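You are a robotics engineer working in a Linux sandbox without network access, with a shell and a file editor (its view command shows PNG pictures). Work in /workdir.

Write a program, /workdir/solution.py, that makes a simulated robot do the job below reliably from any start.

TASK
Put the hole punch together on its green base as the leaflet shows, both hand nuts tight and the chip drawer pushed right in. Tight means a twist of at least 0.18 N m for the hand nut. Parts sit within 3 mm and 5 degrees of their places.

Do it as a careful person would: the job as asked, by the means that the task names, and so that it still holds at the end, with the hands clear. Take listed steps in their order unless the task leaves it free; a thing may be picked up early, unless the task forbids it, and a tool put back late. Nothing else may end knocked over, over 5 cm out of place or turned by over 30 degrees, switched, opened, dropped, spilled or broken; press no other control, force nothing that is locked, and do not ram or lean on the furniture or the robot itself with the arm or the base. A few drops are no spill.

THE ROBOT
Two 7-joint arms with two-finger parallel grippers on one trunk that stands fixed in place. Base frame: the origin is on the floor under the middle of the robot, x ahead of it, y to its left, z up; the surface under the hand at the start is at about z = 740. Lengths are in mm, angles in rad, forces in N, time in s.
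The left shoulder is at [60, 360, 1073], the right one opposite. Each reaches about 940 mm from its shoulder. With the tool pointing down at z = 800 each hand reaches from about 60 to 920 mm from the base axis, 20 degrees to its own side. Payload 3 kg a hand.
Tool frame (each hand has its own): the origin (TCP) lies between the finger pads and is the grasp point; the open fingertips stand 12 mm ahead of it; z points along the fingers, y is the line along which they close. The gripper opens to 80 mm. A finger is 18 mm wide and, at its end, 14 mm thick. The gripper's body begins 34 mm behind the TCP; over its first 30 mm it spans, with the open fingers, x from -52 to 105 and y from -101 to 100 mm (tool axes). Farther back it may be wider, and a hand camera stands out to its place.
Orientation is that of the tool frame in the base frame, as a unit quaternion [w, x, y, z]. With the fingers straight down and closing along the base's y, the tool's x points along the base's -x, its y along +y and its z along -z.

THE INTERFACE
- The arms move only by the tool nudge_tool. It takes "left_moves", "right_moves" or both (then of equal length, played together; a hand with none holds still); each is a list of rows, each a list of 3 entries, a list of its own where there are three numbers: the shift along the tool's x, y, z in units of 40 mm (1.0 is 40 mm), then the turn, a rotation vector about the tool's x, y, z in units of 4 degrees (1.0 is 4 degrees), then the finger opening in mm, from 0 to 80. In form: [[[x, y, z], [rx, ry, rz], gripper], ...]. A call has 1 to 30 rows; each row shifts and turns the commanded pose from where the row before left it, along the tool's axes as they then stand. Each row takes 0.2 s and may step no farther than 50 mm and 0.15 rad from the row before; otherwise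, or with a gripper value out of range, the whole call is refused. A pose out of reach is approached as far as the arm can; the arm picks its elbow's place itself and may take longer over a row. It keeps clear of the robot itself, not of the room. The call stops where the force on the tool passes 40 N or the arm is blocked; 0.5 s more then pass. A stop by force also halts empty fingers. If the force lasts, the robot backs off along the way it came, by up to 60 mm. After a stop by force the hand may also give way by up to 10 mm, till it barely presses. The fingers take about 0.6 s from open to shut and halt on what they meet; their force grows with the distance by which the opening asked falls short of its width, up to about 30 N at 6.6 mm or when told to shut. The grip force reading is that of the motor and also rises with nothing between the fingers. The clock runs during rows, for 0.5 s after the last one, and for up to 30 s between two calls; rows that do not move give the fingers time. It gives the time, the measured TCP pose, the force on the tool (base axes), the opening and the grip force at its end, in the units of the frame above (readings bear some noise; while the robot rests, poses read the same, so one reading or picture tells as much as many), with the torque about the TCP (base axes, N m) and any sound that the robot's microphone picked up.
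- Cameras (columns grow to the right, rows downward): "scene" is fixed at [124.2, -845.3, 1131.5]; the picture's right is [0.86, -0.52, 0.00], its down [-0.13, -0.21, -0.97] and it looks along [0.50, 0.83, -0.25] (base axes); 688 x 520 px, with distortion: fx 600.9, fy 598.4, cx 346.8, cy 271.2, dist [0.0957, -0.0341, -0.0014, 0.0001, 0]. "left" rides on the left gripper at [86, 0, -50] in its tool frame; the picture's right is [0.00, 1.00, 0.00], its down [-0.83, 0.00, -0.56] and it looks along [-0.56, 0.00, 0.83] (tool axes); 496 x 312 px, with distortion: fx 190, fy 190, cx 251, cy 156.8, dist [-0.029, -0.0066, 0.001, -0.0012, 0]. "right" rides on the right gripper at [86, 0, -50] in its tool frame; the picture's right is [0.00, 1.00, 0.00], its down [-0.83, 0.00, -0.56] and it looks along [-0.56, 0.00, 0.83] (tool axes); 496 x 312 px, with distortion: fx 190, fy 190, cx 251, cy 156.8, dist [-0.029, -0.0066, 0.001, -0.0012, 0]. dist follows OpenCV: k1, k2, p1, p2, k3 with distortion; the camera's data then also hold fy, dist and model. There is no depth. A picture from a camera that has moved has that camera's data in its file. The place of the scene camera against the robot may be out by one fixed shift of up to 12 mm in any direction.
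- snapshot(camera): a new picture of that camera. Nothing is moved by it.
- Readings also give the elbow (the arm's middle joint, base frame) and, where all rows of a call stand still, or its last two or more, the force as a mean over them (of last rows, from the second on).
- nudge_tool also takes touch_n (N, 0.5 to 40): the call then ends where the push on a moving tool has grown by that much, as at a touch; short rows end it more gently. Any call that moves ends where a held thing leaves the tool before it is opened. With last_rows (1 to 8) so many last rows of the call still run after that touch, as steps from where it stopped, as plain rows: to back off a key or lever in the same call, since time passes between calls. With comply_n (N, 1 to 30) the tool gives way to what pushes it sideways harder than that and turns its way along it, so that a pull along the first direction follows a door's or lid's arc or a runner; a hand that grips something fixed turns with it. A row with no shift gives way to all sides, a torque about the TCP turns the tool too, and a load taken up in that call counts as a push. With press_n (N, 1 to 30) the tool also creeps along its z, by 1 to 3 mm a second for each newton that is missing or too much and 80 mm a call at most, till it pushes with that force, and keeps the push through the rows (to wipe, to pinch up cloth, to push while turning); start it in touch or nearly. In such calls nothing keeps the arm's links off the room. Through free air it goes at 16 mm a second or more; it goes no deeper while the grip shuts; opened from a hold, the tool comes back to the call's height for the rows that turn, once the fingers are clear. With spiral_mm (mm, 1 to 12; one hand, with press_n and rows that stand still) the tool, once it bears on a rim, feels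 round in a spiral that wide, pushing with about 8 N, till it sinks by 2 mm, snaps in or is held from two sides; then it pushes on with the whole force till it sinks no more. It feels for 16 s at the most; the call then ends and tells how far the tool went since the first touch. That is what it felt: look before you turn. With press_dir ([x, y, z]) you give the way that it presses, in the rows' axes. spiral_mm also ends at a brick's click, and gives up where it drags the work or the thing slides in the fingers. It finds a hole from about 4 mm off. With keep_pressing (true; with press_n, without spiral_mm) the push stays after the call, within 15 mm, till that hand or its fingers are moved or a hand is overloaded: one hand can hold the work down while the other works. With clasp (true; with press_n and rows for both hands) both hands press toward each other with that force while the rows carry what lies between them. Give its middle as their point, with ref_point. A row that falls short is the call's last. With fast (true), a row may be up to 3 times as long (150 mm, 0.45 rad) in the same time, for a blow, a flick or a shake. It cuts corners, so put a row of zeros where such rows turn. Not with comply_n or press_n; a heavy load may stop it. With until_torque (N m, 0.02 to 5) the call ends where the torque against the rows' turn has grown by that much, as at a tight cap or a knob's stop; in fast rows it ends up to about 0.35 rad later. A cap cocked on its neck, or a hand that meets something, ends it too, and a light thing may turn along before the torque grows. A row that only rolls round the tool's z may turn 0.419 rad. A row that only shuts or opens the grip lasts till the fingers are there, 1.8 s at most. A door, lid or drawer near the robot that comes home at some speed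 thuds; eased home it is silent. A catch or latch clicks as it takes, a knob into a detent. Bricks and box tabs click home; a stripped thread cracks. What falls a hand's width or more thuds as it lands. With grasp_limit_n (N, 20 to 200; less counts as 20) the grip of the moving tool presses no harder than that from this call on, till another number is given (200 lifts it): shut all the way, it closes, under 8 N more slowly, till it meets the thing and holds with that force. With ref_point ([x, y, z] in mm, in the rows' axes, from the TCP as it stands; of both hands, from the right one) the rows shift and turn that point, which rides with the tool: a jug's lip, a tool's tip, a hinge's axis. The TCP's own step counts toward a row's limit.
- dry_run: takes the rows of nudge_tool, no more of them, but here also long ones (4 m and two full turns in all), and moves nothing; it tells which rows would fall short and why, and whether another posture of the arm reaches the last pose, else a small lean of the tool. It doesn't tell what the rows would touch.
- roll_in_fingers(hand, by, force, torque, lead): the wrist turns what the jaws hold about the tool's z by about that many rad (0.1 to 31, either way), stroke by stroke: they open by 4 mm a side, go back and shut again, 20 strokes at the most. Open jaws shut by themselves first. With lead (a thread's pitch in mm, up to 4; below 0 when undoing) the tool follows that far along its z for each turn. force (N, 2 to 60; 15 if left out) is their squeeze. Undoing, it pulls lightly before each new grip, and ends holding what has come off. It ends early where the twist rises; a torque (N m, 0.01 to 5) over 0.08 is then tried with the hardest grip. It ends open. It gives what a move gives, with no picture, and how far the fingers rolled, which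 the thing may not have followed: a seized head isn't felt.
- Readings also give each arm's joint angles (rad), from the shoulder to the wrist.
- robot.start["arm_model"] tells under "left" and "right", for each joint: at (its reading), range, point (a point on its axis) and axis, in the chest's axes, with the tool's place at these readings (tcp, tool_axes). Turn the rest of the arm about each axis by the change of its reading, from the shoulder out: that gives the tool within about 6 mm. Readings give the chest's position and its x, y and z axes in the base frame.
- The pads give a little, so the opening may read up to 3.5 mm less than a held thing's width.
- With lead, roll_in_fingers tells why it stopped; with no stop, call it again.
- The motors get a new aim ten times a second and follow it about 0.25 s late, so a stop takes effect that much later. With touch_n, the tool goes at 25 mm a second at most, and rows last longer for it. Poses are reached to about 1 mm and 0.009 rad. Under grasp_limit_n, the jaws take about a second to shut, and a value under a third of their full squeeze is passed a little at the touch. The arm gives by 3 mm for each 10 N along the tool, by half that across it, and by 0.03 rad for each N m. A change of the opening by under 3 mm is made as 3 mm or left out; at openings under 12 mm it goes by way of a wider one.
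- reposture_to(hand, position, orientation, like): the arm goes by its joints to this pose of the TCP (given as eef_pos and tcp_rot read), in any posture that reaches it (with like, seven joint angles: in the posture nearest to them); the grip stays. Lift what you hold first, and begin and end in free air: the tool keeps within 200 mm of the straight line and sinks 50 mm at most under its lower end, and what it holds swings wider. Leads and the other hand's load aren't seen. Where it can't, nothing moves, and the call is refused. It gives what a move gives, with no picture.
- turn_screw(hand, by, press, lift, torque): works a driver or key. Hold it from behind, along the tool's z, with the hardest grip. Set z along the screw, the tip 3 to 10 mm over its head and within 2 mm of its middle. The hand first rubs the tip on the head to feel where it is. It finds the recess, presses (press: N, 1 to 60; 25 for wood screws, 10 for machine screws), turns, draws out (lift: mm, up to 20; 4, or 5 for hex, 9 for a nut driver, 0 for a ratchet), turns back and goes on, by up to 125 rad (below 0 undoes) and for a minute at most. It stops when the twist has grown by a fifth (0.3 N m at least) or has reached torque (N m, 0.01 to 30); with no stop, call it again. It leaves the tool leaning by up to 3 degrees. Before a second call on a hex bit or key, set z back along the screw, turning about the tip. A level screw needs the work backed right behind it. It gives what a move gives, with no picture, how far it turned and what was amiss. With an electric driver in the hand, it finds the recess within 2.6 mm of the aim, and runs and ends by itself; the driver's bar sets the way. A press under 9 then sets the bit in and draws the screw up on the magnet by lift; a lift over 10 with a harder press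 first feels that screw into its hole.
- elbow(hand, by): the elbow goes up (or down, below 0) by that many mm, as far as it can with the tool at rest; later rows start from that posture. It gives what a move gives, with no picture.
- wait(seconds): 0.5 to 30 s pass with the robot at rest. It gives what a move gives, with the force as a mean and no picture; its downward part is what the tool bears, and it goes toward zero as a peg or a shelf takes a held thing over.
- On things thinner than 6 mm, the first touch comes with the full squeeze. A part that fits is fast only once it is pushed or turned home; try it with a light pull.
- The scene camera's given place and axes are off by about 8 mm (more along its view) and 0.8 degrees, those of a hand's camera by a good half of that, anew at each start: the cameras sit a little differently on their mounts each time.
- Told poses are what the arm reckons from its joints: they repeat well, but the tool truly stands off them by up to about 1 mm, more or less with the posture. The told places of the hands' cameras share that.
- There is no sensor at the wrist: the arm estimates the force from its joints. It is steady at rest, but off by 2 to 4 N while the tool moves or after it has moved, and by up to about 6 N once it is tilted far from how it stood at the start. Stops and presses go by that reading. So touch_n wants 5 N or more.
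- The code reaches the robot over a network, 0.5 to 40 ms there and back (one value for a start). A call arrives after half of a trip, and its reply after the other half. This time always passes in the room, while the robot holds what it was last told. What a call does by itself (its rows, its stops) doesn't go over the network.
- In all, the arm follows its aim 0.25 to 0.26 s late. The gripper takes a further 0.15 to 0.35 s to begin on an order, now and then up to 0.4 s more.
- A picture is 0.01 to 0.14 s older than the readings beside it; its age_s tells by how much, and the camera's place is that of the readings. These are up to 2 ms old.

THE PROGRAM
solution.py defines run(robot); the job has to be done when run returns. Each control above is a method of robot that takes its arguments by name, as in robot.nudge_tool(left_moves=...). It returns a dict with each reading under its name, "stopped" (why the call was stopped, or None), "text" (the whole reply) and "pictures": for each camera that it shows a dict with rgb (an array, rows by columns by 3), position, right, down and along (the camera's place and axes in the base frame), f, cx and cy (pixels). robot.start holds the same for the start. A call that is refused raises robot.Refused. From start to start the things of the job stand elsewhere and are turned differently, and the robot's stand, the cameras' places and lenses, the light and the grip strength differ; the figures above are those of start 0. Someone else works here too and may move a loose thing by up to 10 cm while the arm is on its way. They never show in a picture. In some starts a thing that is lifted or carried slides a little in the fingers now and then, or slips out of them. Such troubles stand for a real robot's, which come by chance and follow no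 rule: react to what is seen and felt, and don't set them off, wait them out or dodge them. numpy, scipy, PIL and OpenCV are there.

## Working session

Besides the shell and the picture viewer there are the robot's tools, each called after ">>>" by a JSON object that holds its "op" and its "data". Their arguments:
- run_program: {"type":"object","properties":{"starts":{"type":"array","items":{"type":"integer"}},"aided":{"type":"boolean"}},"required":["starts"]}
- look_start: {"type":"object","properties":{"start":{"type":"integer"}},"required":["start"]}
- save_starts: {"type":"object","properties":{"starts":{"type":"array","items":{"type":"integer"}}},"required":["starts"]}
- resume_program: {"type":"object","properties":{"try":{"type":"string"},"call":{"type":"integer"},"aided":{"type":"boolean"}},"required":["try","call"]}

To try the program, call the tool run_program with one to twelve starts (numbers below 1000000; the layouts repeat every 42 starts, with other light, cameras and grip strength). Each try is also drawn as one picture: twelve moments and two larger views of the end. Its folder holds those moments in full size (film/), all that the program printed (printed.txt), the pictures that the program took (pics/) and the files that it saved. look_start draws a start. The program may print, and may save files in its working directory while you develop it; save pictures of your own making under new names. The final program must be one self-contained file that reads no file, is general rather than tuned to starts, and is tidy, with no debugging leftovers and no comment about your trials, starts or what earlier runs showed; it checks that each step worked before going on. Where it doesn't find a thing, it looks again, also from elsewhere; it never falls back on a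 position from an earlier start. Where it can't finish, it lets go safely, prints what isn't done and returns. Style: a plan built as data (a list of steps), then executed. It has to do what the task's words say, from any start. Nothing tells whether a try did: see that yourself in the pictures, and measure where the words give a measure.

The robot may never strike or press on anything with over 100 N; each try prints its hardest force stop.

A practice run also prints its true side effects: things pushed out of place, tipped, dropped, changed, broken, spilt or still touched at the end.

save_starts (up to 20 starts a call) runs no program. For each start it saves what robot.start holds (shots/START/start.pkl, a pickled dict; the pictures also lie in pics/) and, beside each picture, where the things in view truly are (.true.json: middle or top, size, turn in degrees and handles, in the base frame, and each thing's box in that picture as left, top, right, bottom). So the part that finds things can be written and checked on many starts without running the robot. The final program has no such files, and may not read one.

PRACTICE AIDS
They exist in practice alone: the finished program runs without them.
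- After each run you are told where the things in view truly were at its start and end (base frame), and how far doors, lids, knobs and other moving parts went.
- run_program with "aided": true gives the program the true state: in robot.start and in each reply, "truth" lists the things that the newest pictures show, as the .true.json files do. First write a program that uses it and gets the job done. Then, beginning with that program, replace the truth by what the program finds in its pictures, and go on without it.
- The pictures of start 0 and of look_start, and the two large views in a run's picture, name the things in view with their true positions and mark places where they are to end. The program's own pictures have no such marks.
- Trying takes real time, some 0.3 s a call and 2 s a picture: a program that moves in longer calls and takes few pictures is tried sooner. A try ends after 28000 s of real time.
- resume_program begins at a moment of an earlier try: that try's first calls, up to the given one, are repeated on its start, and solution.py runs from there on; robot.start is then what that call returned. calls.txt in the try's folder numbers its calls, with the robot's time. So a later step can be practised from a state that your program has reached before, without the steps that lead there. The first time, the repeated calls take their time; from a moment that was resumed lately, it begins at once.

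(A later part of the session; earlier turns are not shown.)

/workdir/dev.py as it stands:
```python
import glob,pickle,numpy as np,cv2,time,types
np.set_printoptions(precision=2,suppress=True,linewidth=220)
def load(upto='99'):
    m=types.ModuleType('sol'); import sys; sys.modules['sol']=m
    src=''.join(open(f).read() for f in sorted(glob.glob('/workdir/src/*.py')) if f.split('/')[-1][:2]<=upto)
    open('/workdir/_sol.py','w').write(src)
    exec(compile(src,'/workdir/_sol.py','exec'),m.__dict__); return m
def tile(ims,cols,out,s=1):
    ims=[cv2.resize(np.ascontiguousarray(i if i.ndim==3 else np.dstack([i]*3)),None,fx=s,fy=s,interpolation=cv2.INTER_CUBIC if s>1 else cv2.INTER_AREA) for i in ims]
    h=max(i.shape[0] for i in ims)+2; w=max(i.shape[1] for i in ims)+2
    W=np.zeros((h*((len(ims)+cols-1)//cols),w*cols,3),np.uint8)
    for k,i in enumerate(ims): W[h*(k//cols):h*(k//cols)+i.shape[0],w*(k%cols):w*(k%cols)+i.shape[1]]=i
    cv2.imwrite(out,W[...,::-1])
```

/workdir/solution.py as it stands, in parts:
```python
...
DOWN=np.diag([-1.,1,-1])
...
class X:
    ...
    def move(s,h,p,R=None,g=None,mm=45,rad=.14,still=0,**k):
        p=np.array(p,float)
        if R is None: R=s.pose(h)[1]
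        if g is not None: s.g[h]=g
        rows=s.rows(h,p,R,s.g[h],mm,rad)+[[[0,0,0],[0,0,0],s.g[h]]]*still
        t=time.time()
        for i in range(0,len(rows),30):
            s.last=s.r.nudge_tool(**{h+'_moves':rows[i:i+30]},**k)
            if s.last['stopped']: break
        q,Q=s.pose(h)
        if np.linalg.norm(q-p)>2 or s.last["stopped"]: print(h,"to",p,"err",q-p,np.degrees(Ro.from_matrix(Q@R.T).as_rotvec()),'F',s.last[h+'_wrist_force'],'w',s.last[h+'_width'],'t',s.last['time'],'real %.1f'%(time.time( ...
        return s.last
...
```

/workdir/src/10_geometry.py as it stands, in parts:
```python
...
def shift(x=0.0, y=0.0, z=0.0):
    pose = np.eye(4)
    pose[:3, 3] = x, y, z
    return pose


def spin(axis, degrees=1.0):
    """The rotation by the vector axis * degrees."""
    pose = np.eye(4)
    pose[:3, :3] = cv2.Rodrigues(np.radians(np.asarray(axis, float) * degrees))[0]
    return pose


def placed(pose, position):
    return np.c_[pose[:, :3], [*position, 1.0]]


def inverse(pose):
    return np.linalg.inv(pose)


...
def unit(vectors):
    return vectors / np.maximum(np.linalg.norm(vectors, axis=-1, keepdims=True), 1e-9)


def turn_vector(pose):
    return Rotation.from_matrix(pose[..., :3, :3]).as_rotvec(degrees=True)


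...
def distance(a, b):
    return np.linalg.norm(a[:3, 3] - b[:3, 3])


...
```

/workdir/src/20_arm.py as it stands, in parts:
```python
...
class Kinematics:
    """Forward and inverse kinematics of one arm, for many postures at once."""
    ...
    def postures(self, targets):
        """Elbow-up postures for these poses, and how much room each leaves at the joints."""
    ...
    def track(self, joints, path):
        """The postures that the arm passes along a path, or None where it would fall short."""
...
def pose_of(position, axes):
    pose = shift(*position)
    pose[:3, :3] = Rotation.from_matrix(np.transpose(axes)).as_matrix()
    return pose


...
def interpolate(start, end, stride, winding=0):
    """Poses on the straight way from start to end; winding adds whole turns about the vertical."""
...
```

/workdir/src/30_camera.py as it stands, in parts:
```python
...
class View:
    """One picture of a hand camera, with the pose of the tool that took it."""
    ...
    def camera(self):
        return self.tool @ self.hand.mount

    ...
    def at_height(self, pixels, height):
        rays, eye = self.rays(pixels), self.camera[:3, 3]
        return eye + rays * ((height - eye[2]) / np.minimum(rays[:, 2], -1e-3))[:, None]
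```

View /workdir/v/a.png

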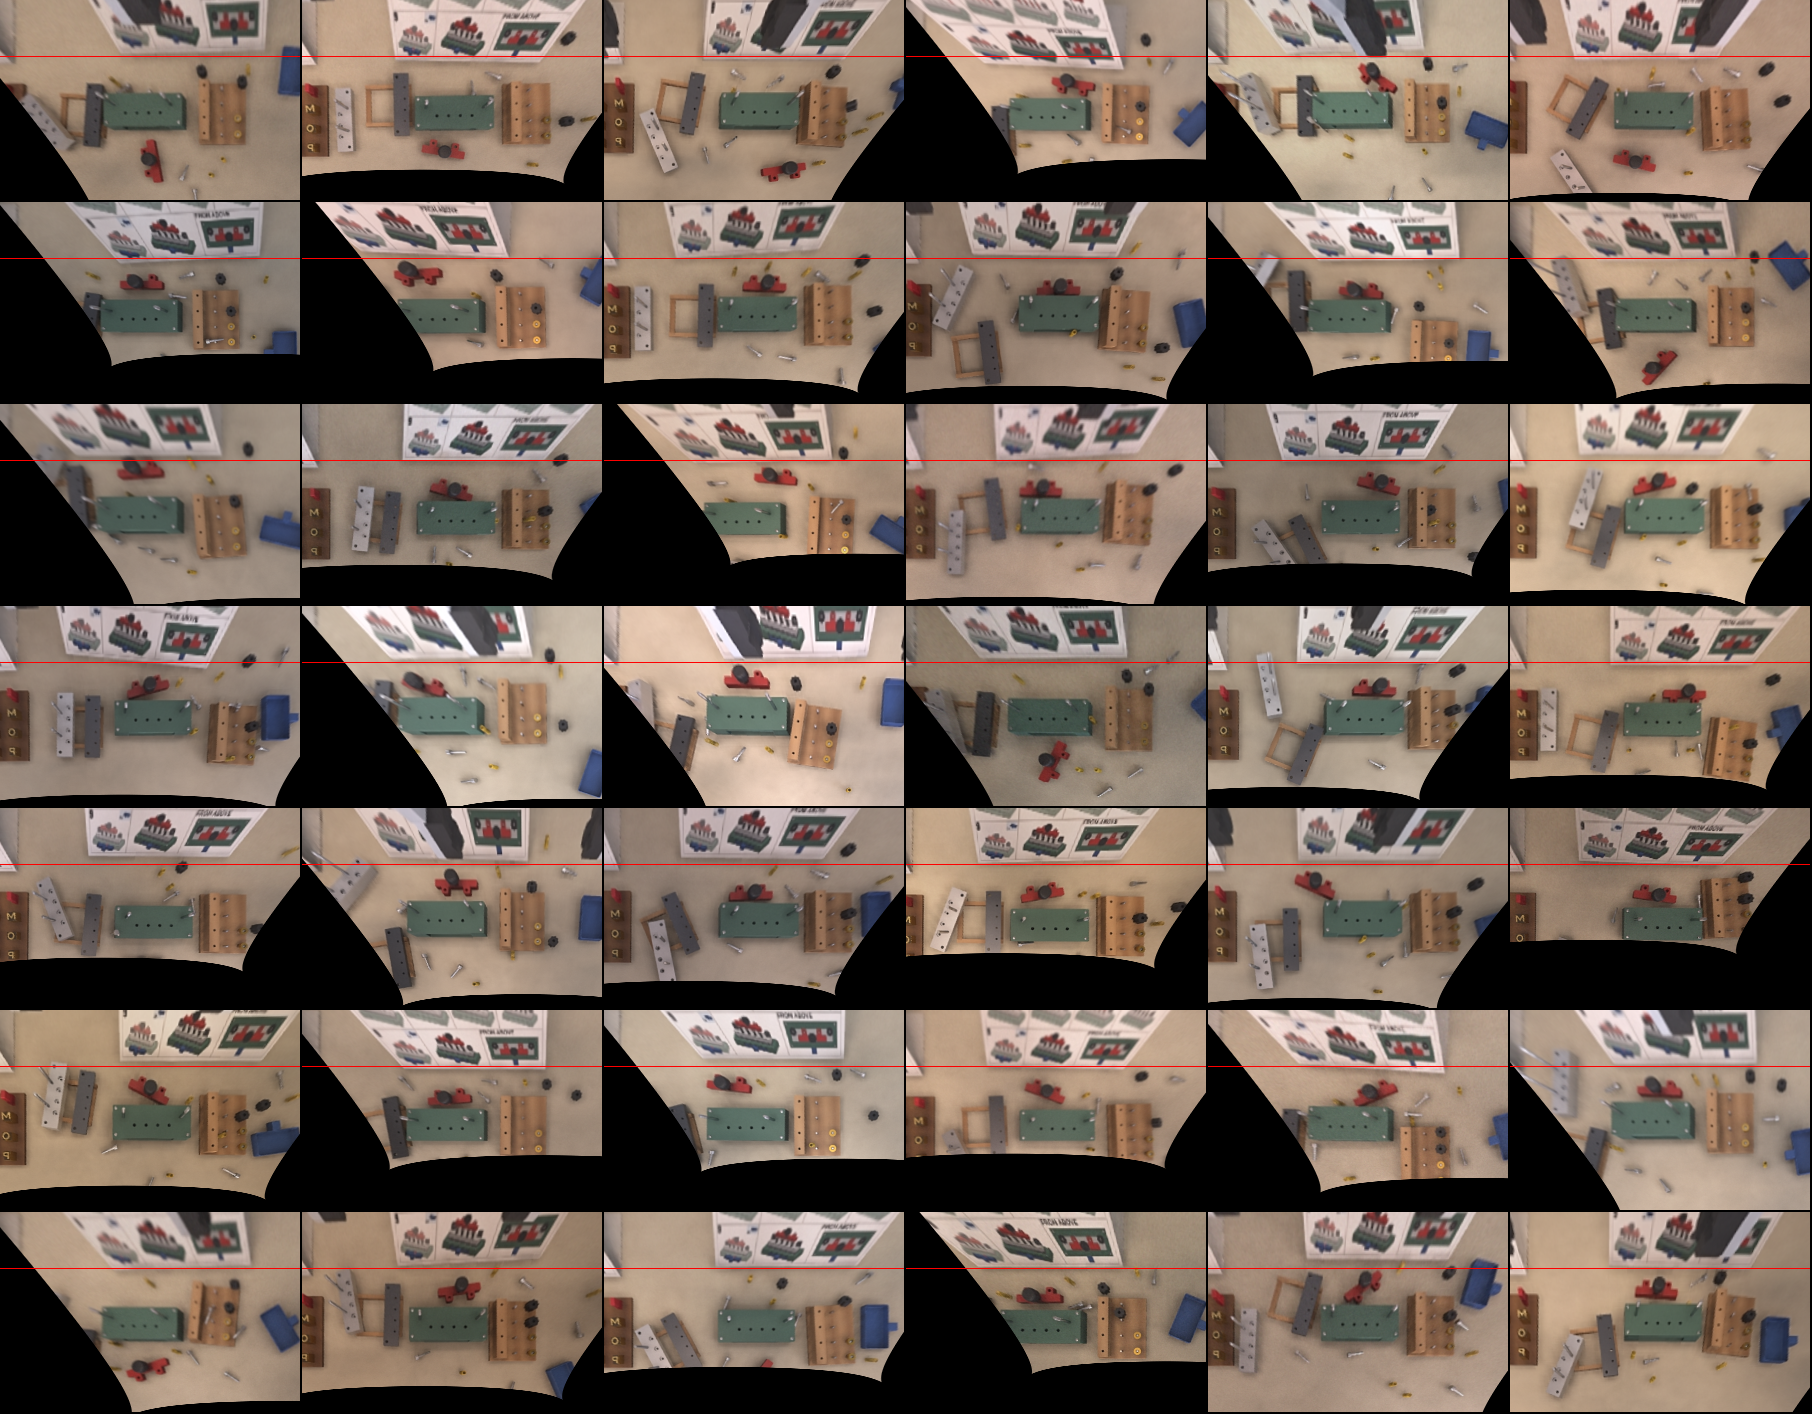

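```bash
cd /workdir && cat > src/35_hand.py <<'E'


# ---------------------------------------------------------------- hands

class Hand:
    """One arm with its gripper and camera."""

    def __init__(self, robot, side):
        start = robot.start
        self.robot, self.side = robot, side
        self.arm = Kinematics(start["arm_model"][side], pose_of(start["chest position"], start["chest axes"]))
        self.mount = CAMERA
        self.opening = 80.0
        self.read(start)

    def read(self, reply):
        w, x, y, z = reply[self.side + "_tcp_rot"]
        self.pose = pose_of(reply[self.side + "_eef_pos"], Rotation.from_quat([x, y, z, w]).as_matrix().T)
        self.joints = np.array(reply[self.side + "_joint angles"])
        self.width = reply[self.side + "_width"]
        self.force = np.array(reply[self.side + "_wrist_force"])
        self.torque = np.array(reply[self.side + "_ft_torque"])
        self.stopped = reply["stopped"]

    def follow(self, path, **options):
        """Runs through these poses, one row each; tells whether nothing stopped the hand."""
        steps = [inverse(a) @ b for a, b in zip([self.pose, *path], path)]
        rows = [[(s[:3, 3] / 40).tolist(), (turn_vector(s) / 4).tolist(), float(self.opening)] for s in steps]
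        for first in range(0, len(rows), 30):
            self.read(self.robot.nudge_tool(**{self.side + "_moves": rows[first:first + 30]}, **options))
            if self.stopped:
                return False
        return True

    def slide(self, target, stride=40.0, **options):
        return self.follow(interpolate(self.pose, target, stride), **options)

    def grip(self, opening):
        self.opening = opening
        self.follow([self.pose])

    def reposture(self, target, joints):
        x, y, z, w = Rotation.from_matrix(target[:3, :3]).as_quat()
        try:
            self.read(self.robot.reposture_to(hand=self.side, position=target[:3, 3].tolist(),
                                              orientation=[w, x, y, z], like=joints.tolist()))
        except self.robot.Refused:
            return False
        return not self.stopped

    def look(self):
        view = View(self.robot.snapshot(camera=self.side)["pictures"][self.side], self)
        self.pose = view.tool
        return view
E
cat > rec.py <<'E'


import pickle as _pk, time as _tm
class _Rec:
    def __init__(s,r): s.r=r; s.start=r.start; s.Refused=r.Refused; s.log=[('start',{},s._pack(r.start))]; s.t=_tm.time()
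    def _pack(s,r):
        r={k:v for k,v in r.items() if k!='text' or 'time' not in r}
        if 'pictures' in r: r['pictures']={c:{**p,'rgb':cv2.imencode('.png',p['rgb'])[1]} for c,p in r['pictures'].items()}
        return r
    def __getattr__(s,n):
        def f(**k):
            t=_tm.time()
            try: r=getattr(s.r,n)(**k)
            except s.Refused as e: print('REFUSED',n,str(e)[:200]); s.log.append((n,k,{'refused':str(e)})); raise
            s.log.append((n,k,{**s._pack(r),'real':_tm.time()-t})); return r
        return f
_run=run
def run(robot):
    r=_Rec(robot)
    try: _run(r)
    finally: _pk.dump(r.log,open('log.pkl','wb')); print('real %.0f s, in calls %.0f s'%(_tm.time()-r.t,sum(l[2].get('real',0) for l in r.log)))
E
cat > c1.py <<'E'

def run(robot):
    H={s:Hand(robot,s) for s in SIDES}; P=[]
    for c in SIDES:
        v=View(robot.start['pictures'][c],H[c])
        g=np.log(v.rgb.astype(np.float32)+8); m=((g[...,1]-g[...,0]>.07)&(g[...,1]-g[...,2]>-0.02)).astype(np.uint8)
        n,lab,st,_=cv2.connectedComponentsWithStats(m)
        if n>1:
            i=1+st[1:,4].argmax(); P.append((st[i,4],np.median(v.at_height(np.argwhere(lab==i)[:,::-1],762),0)))
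    c=max(P,key=lambda a:a[0])[1]; c[2]=740
    VIEWS={'right':[(20,-220,230,0,15),(0,-100,170,0,-15),(110,0,190,80,0),(0,90,220,170,-15),(300,30,230,90,15),(250,-220,230,0,15),(480,-170,250,0,15),(330,60,240,-60,10)],
           'left':[(-20,-220,230,0,15),(0,-100,170,0,-15),(-110,0,190,-80,0),(0,90,220,-170,-15),(-300,30,230,-90,15),(-250,-200,230,0,15),(-200,0,240,60,10)]}
    for s,o in (('right','left'),('left','right')):
        h=H[s]; sg=1 if o=='left' else -1
        H[o].slide(shift(380,sg*480,1080)@DOWN)
        for u,v,z,yaw,lean in VIEWS[s]:
            T=placed(spin(Z,yaw)@spin(Y,lean)@DOWN,c+[v,-u,z])@shift(-86,0,50)
            d=unit((h.arm.shoulder-T[:3,3])*[1,1,0])
            C=np.array([shift(*(d*k))@T for k in range(0,300,15)]); q,r=h.arm.postures(C)
            if r.max()<.12: print('no',s,u,v); continue
            k=np.argmax(r>.12)
            for w in (0,1,-1):
                path=interpolate(h.pose,C[k],45,w)
                if h.arm.track(h.joints,path) is not None: h.follow(path+path[-1:]); break
            else: print('rep',s,u,v,h.reposture(C[k],q[k]))
            h.look()
            if k or distance(h.pose,C[k])>5: print(s,u,v,'pulled',k*15,'err',round(distance(h.pose,C[k])),h.stopped)
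E
cat src/*.py c1.py rec.py > solution.py
```

```text
(no output)
```

>>> {"op": "run_program", "data": {"starts": [4,21], "aided": true}}

```text
start 4: the program ran to its end; ended at 51 s after 32 calls; force stops 0; side effects: none; picture: runs/020_start4/film.png
truly, at the start (base frame, mm): die plate middle [747.0, 98.0, 751.0], turned 1.0 degrees; guide block middle [753.0, 232.0, 780.0], turned -156.0 degrees; brass spacer middle [664.0, -311.0, 758.0], turned -90.0 degrees; brass spacer middle [708.0, -311.0, 758.0], turned -90.0 degrees; return spring middle [650.0, -34.0, 753.0], turned 56.0 degrees; punch pin middle [513.0, -263.0, 745.0], turned -57.0 degrees; return spring middle [788.0, -363.0, 753.0], turned 97.0 degrees; punch pin middle [486.0, -158.0, 745.0], turned -103.0 degrees; return spring middle [597.0, -31.0, 753.0], turned 115.0 degrees; punch pin middle [870.0, -366.0, 745.0], turned -154.0 degrees; return spring middle [610.0, -260.0, 753.0], turned 10.0 degrees; punch pin middle [681.0, 44.0, 764.0], turned 173.0 degrees; press bar middle [828.0, -113.0, 759.0], turned 57.0 degrees; chip drawer middle [664.0, -445.0, 748.0], turned -112.0 degrees; hand nut middle [752.0, -311.0, 756.0], turned -90.0 degrees; hand nut middle [876.0, -268.0, 748.0], turned 43.0 degrees
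truly, at the end (base frame, mm): die plate middle [747.0, 98.0, 751.0], turned 1.0 degrees; guide block middle [753.0, 232.0, 780.0], turned -156.0 degrees; brass spacer middle [664.0, -311.0, 758.0], turned -90.0 degrees; brass spacer middle [708.0, -311.0, 758.0], turned -90.0 degrees; return spring middle [650.0, -34.0, 753.0], turned 56.0 degrees; punch pin middle [513.0, -263.0, 745.0], turned -57.0 degrees; return spring middle [788.0, -363.0, 753.0], turned 97.0 degrees; punch pin middle [486.0, -158.0, 745.0], turned -103.0 degrees; return spring middle [597.0, -31.0, 753.0], turned 115.0 degrees; punch pin middle [870.0, -366.0, 745.0], turned -154.0 degrees; return spring middle [610.0, -260.0, 753.0], turned 10.0 degrees; punch pin middle [681.0, 44.0, 764.0], turned 173.0 degrees; press bar middle [828.0, -113.0, 759.0], turned 57.0 degrees; chip drawer middle [664.0, -445.0, 748.0], turned -112.0 degrees; hand nut middle [752.0, -311.0, 756.0], turned -90.0 degrees; hand nut middle [876.0, -268.0, 748.0], turned 43.0 degrees
left 0 90 pulled 30 err 1 None
real 32 s, in calls 32 s

start 21: the program ran to its end; ended at 49 s after 32 calls; force stops 0; side effects: none; picture: runs/020_start21/film.png
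truly, at the start (base frame, mm): die plate middle [562.0, 144.0, 751.0], turned -5.0 degrees; guide block middle [559.0, 239.0, 783.0], turned -165.0 degrees; brass spacer middle [514.0, -311.0, 758.0], turned -90.0 degrees; brass spacer middle [558.0, -311.0, 758.0], turned -90.0 degrees; return spring middle [435.0, -128.0, 753.0], turned 118.0 degrees; punch pin middle [729.0, -330.0, 745.0], turned -148.0 degrees; return spring middle [434.0, -179.0, 753.0], turned -112.0 degrees; punch pin middle [765.0, -392.0, 745.0], turned -136.0 degrees; return spring middle [687.0, 43.0, 753.0], turned -7.0 degrees; punch pin middle [429.0, -284.0, 745.0], turned 31.0 degrees; return spring middle [575.0, -165.0, 753.0], turned -143.0 degrees; punch pin middle [372.0, -195.0, 745.0], turned 34.0 degrees; press bar middle [456.0, -54.0, 759.0], turned 153.0 degrees; chip drawer middle [638.0, -519.0, 748.0], turned -46.0 degrees; hand nut middle [661.0, -322.0, 756.0], turned 47.0 degrees; hand nut middle [704.0, -259.0, 748.0], turned 17.0 degrees
truly, at the end (base frame, mm): die plate middle [562.0, 144.0, 751.0], turned -5.0 degrees; guide block middle [559.0, 239.0, 783.0], turned -165.0 degrees; brass spacer middle [514.0, -311.0, 758.0], turned -90.0 degrees; brass spacer middle [558.0, -311.0, 758.0], turned -90.0 degrees; return spring middle [435.0, -128.0, 753.0], turned 118.0 degrees; punch pin middle [729.0, -330.0, 745.0], turned -148.0 degrees; return spring middle [434.0, -179.0, 753.0], turned -112.0 degrees; punch pin middle [765.0, -392.0, 745.0], turned -136.0 degrees; return spring middle [687.0, 43.0, 753.0], turned -7.0 degrees; punch pin middle [429.0, -284.0, 745.0], turned 31.0 degrees; return spring middle [575.0, -165.0, 753.0], turned -143.0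 degrees; punch pin middle [372.0, -195.0, 745.0], turned 34.0 degrees; press bar middle [456.0, -54.0, 759.0], turned 153.0 degrees; chip drawer middle [638.0, -519.0, 748.0], turned -46.0 degrees; hand nut middle [661.0, -322.0, 756.0], turned 47.0 degrees; hand nut middle [704.0, -259.0, 748.0], turned 17.0 degrees
real 33 s, in calls 32 s
```

```bash
cd /workdir; ls runs | tail -2; du -sh runs/02*; df -h /workdir | tail -1
```

```text
020_start21
020_start4
12M	runs/020_start21
13M	runs/020_start4
/dev/vda        252G  1.8G   80G   3% /
```

```bash
cd /workdir; cat >> dev.py <<'E'
def readlog(d):
    L=pickle.load(open(d+'/log.pkl','rb'))
    for n,k,r in L:
        for p in r.get('pictures',{}).values(): p['rgb']=cv2.imdecode(p['rgb'],1)
    return L
def pics(L): return [(k['camera'],r['pictures'][k['camera']],r) for n,k,r in L if n=='snapshot']
E
python3 - <<'E'
from dev import *
L=readlog('runs/020_start4'); tile([p['rgb'] for c,p,r in pics(L)],4,'v/a.png')
print([round(r.get('real',0),1) for n,k,r in L])
E
```

```text
[0, 1.3, 1.1, 0.7, 0.8, 0.5, 1.4, 0.9, 1.6, 0.7, 1.4, 0.7, 1.6, 0.5, 1.0, 0.7, 1.2, 0.5, 1.6, 1.7, 0.5, 0.8, 0.7, 1.5, 0.5, 1.5, 0.8, 1.4, 0.5, 1.5, 0.7, 1.4, 0.5]
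```

View /workdir/v/a.png

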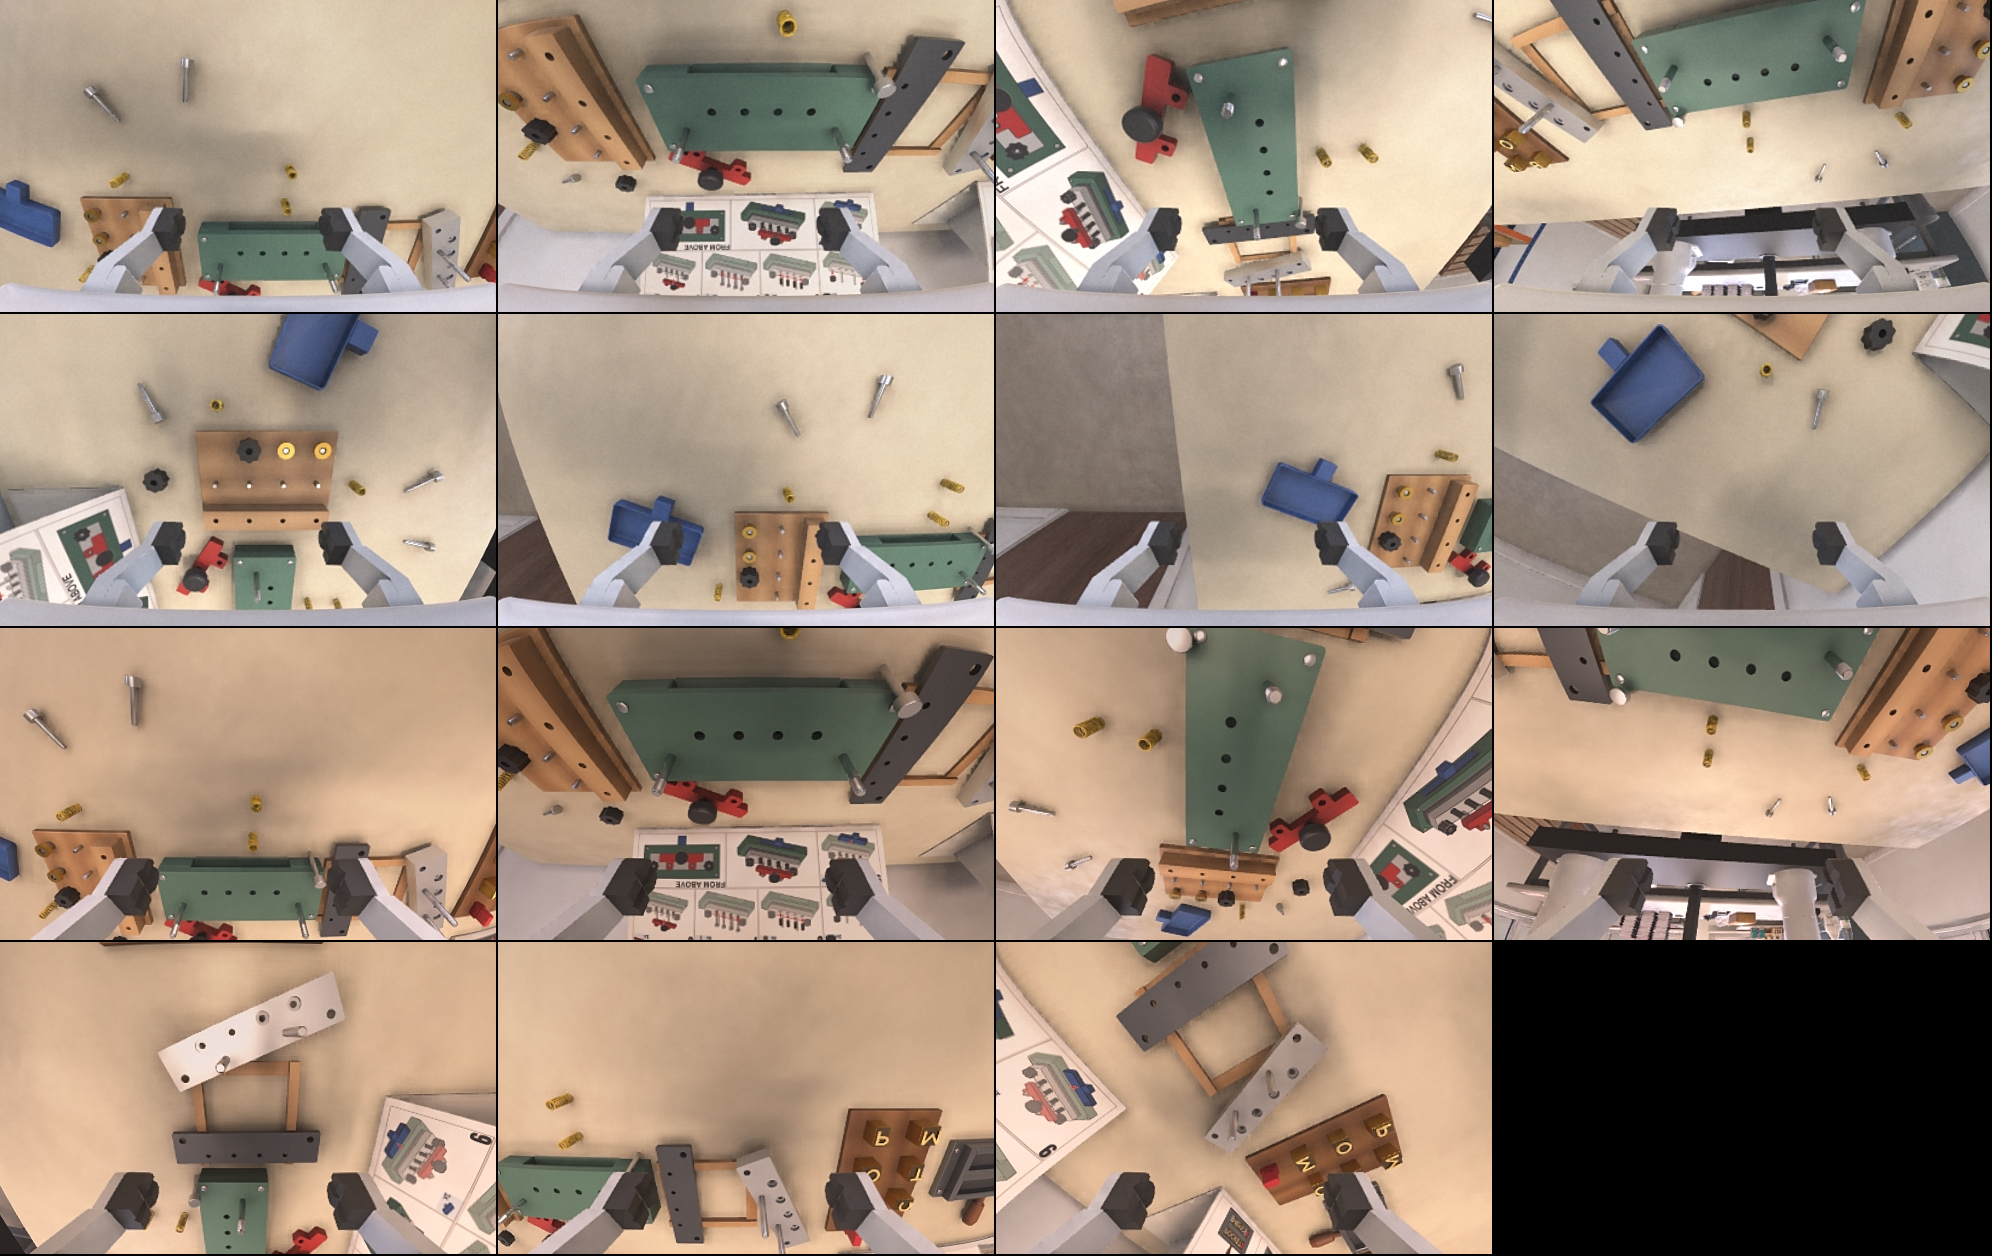

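```bash
cd /workdir; sed -i 's/(0,90,220,170,-15)/(20,110,220,170,22)/; s/(0,90,220,-170,-15)/(-20,110,220,-170,22)/; s/(480,-170,250,0,15)/(430,-170,250,0,20)/; s/(20,-220,230,0,15)/(20,-200,220,0,20)/; s/(-20,-220,230,0,15)/(-20,-200,220,0,20)/; s/(250,-220,230,0,15)/(250,-200,220,0,20)/; s/(110,0,190,80,0)/(100,0,190,80,5)/; s/(-110,0,190,-80,0)/(-100,0,190,-80,5)/' c1.py; cat src/*.py c1.py rec.py > solution.py
```

```text
(no output)
```

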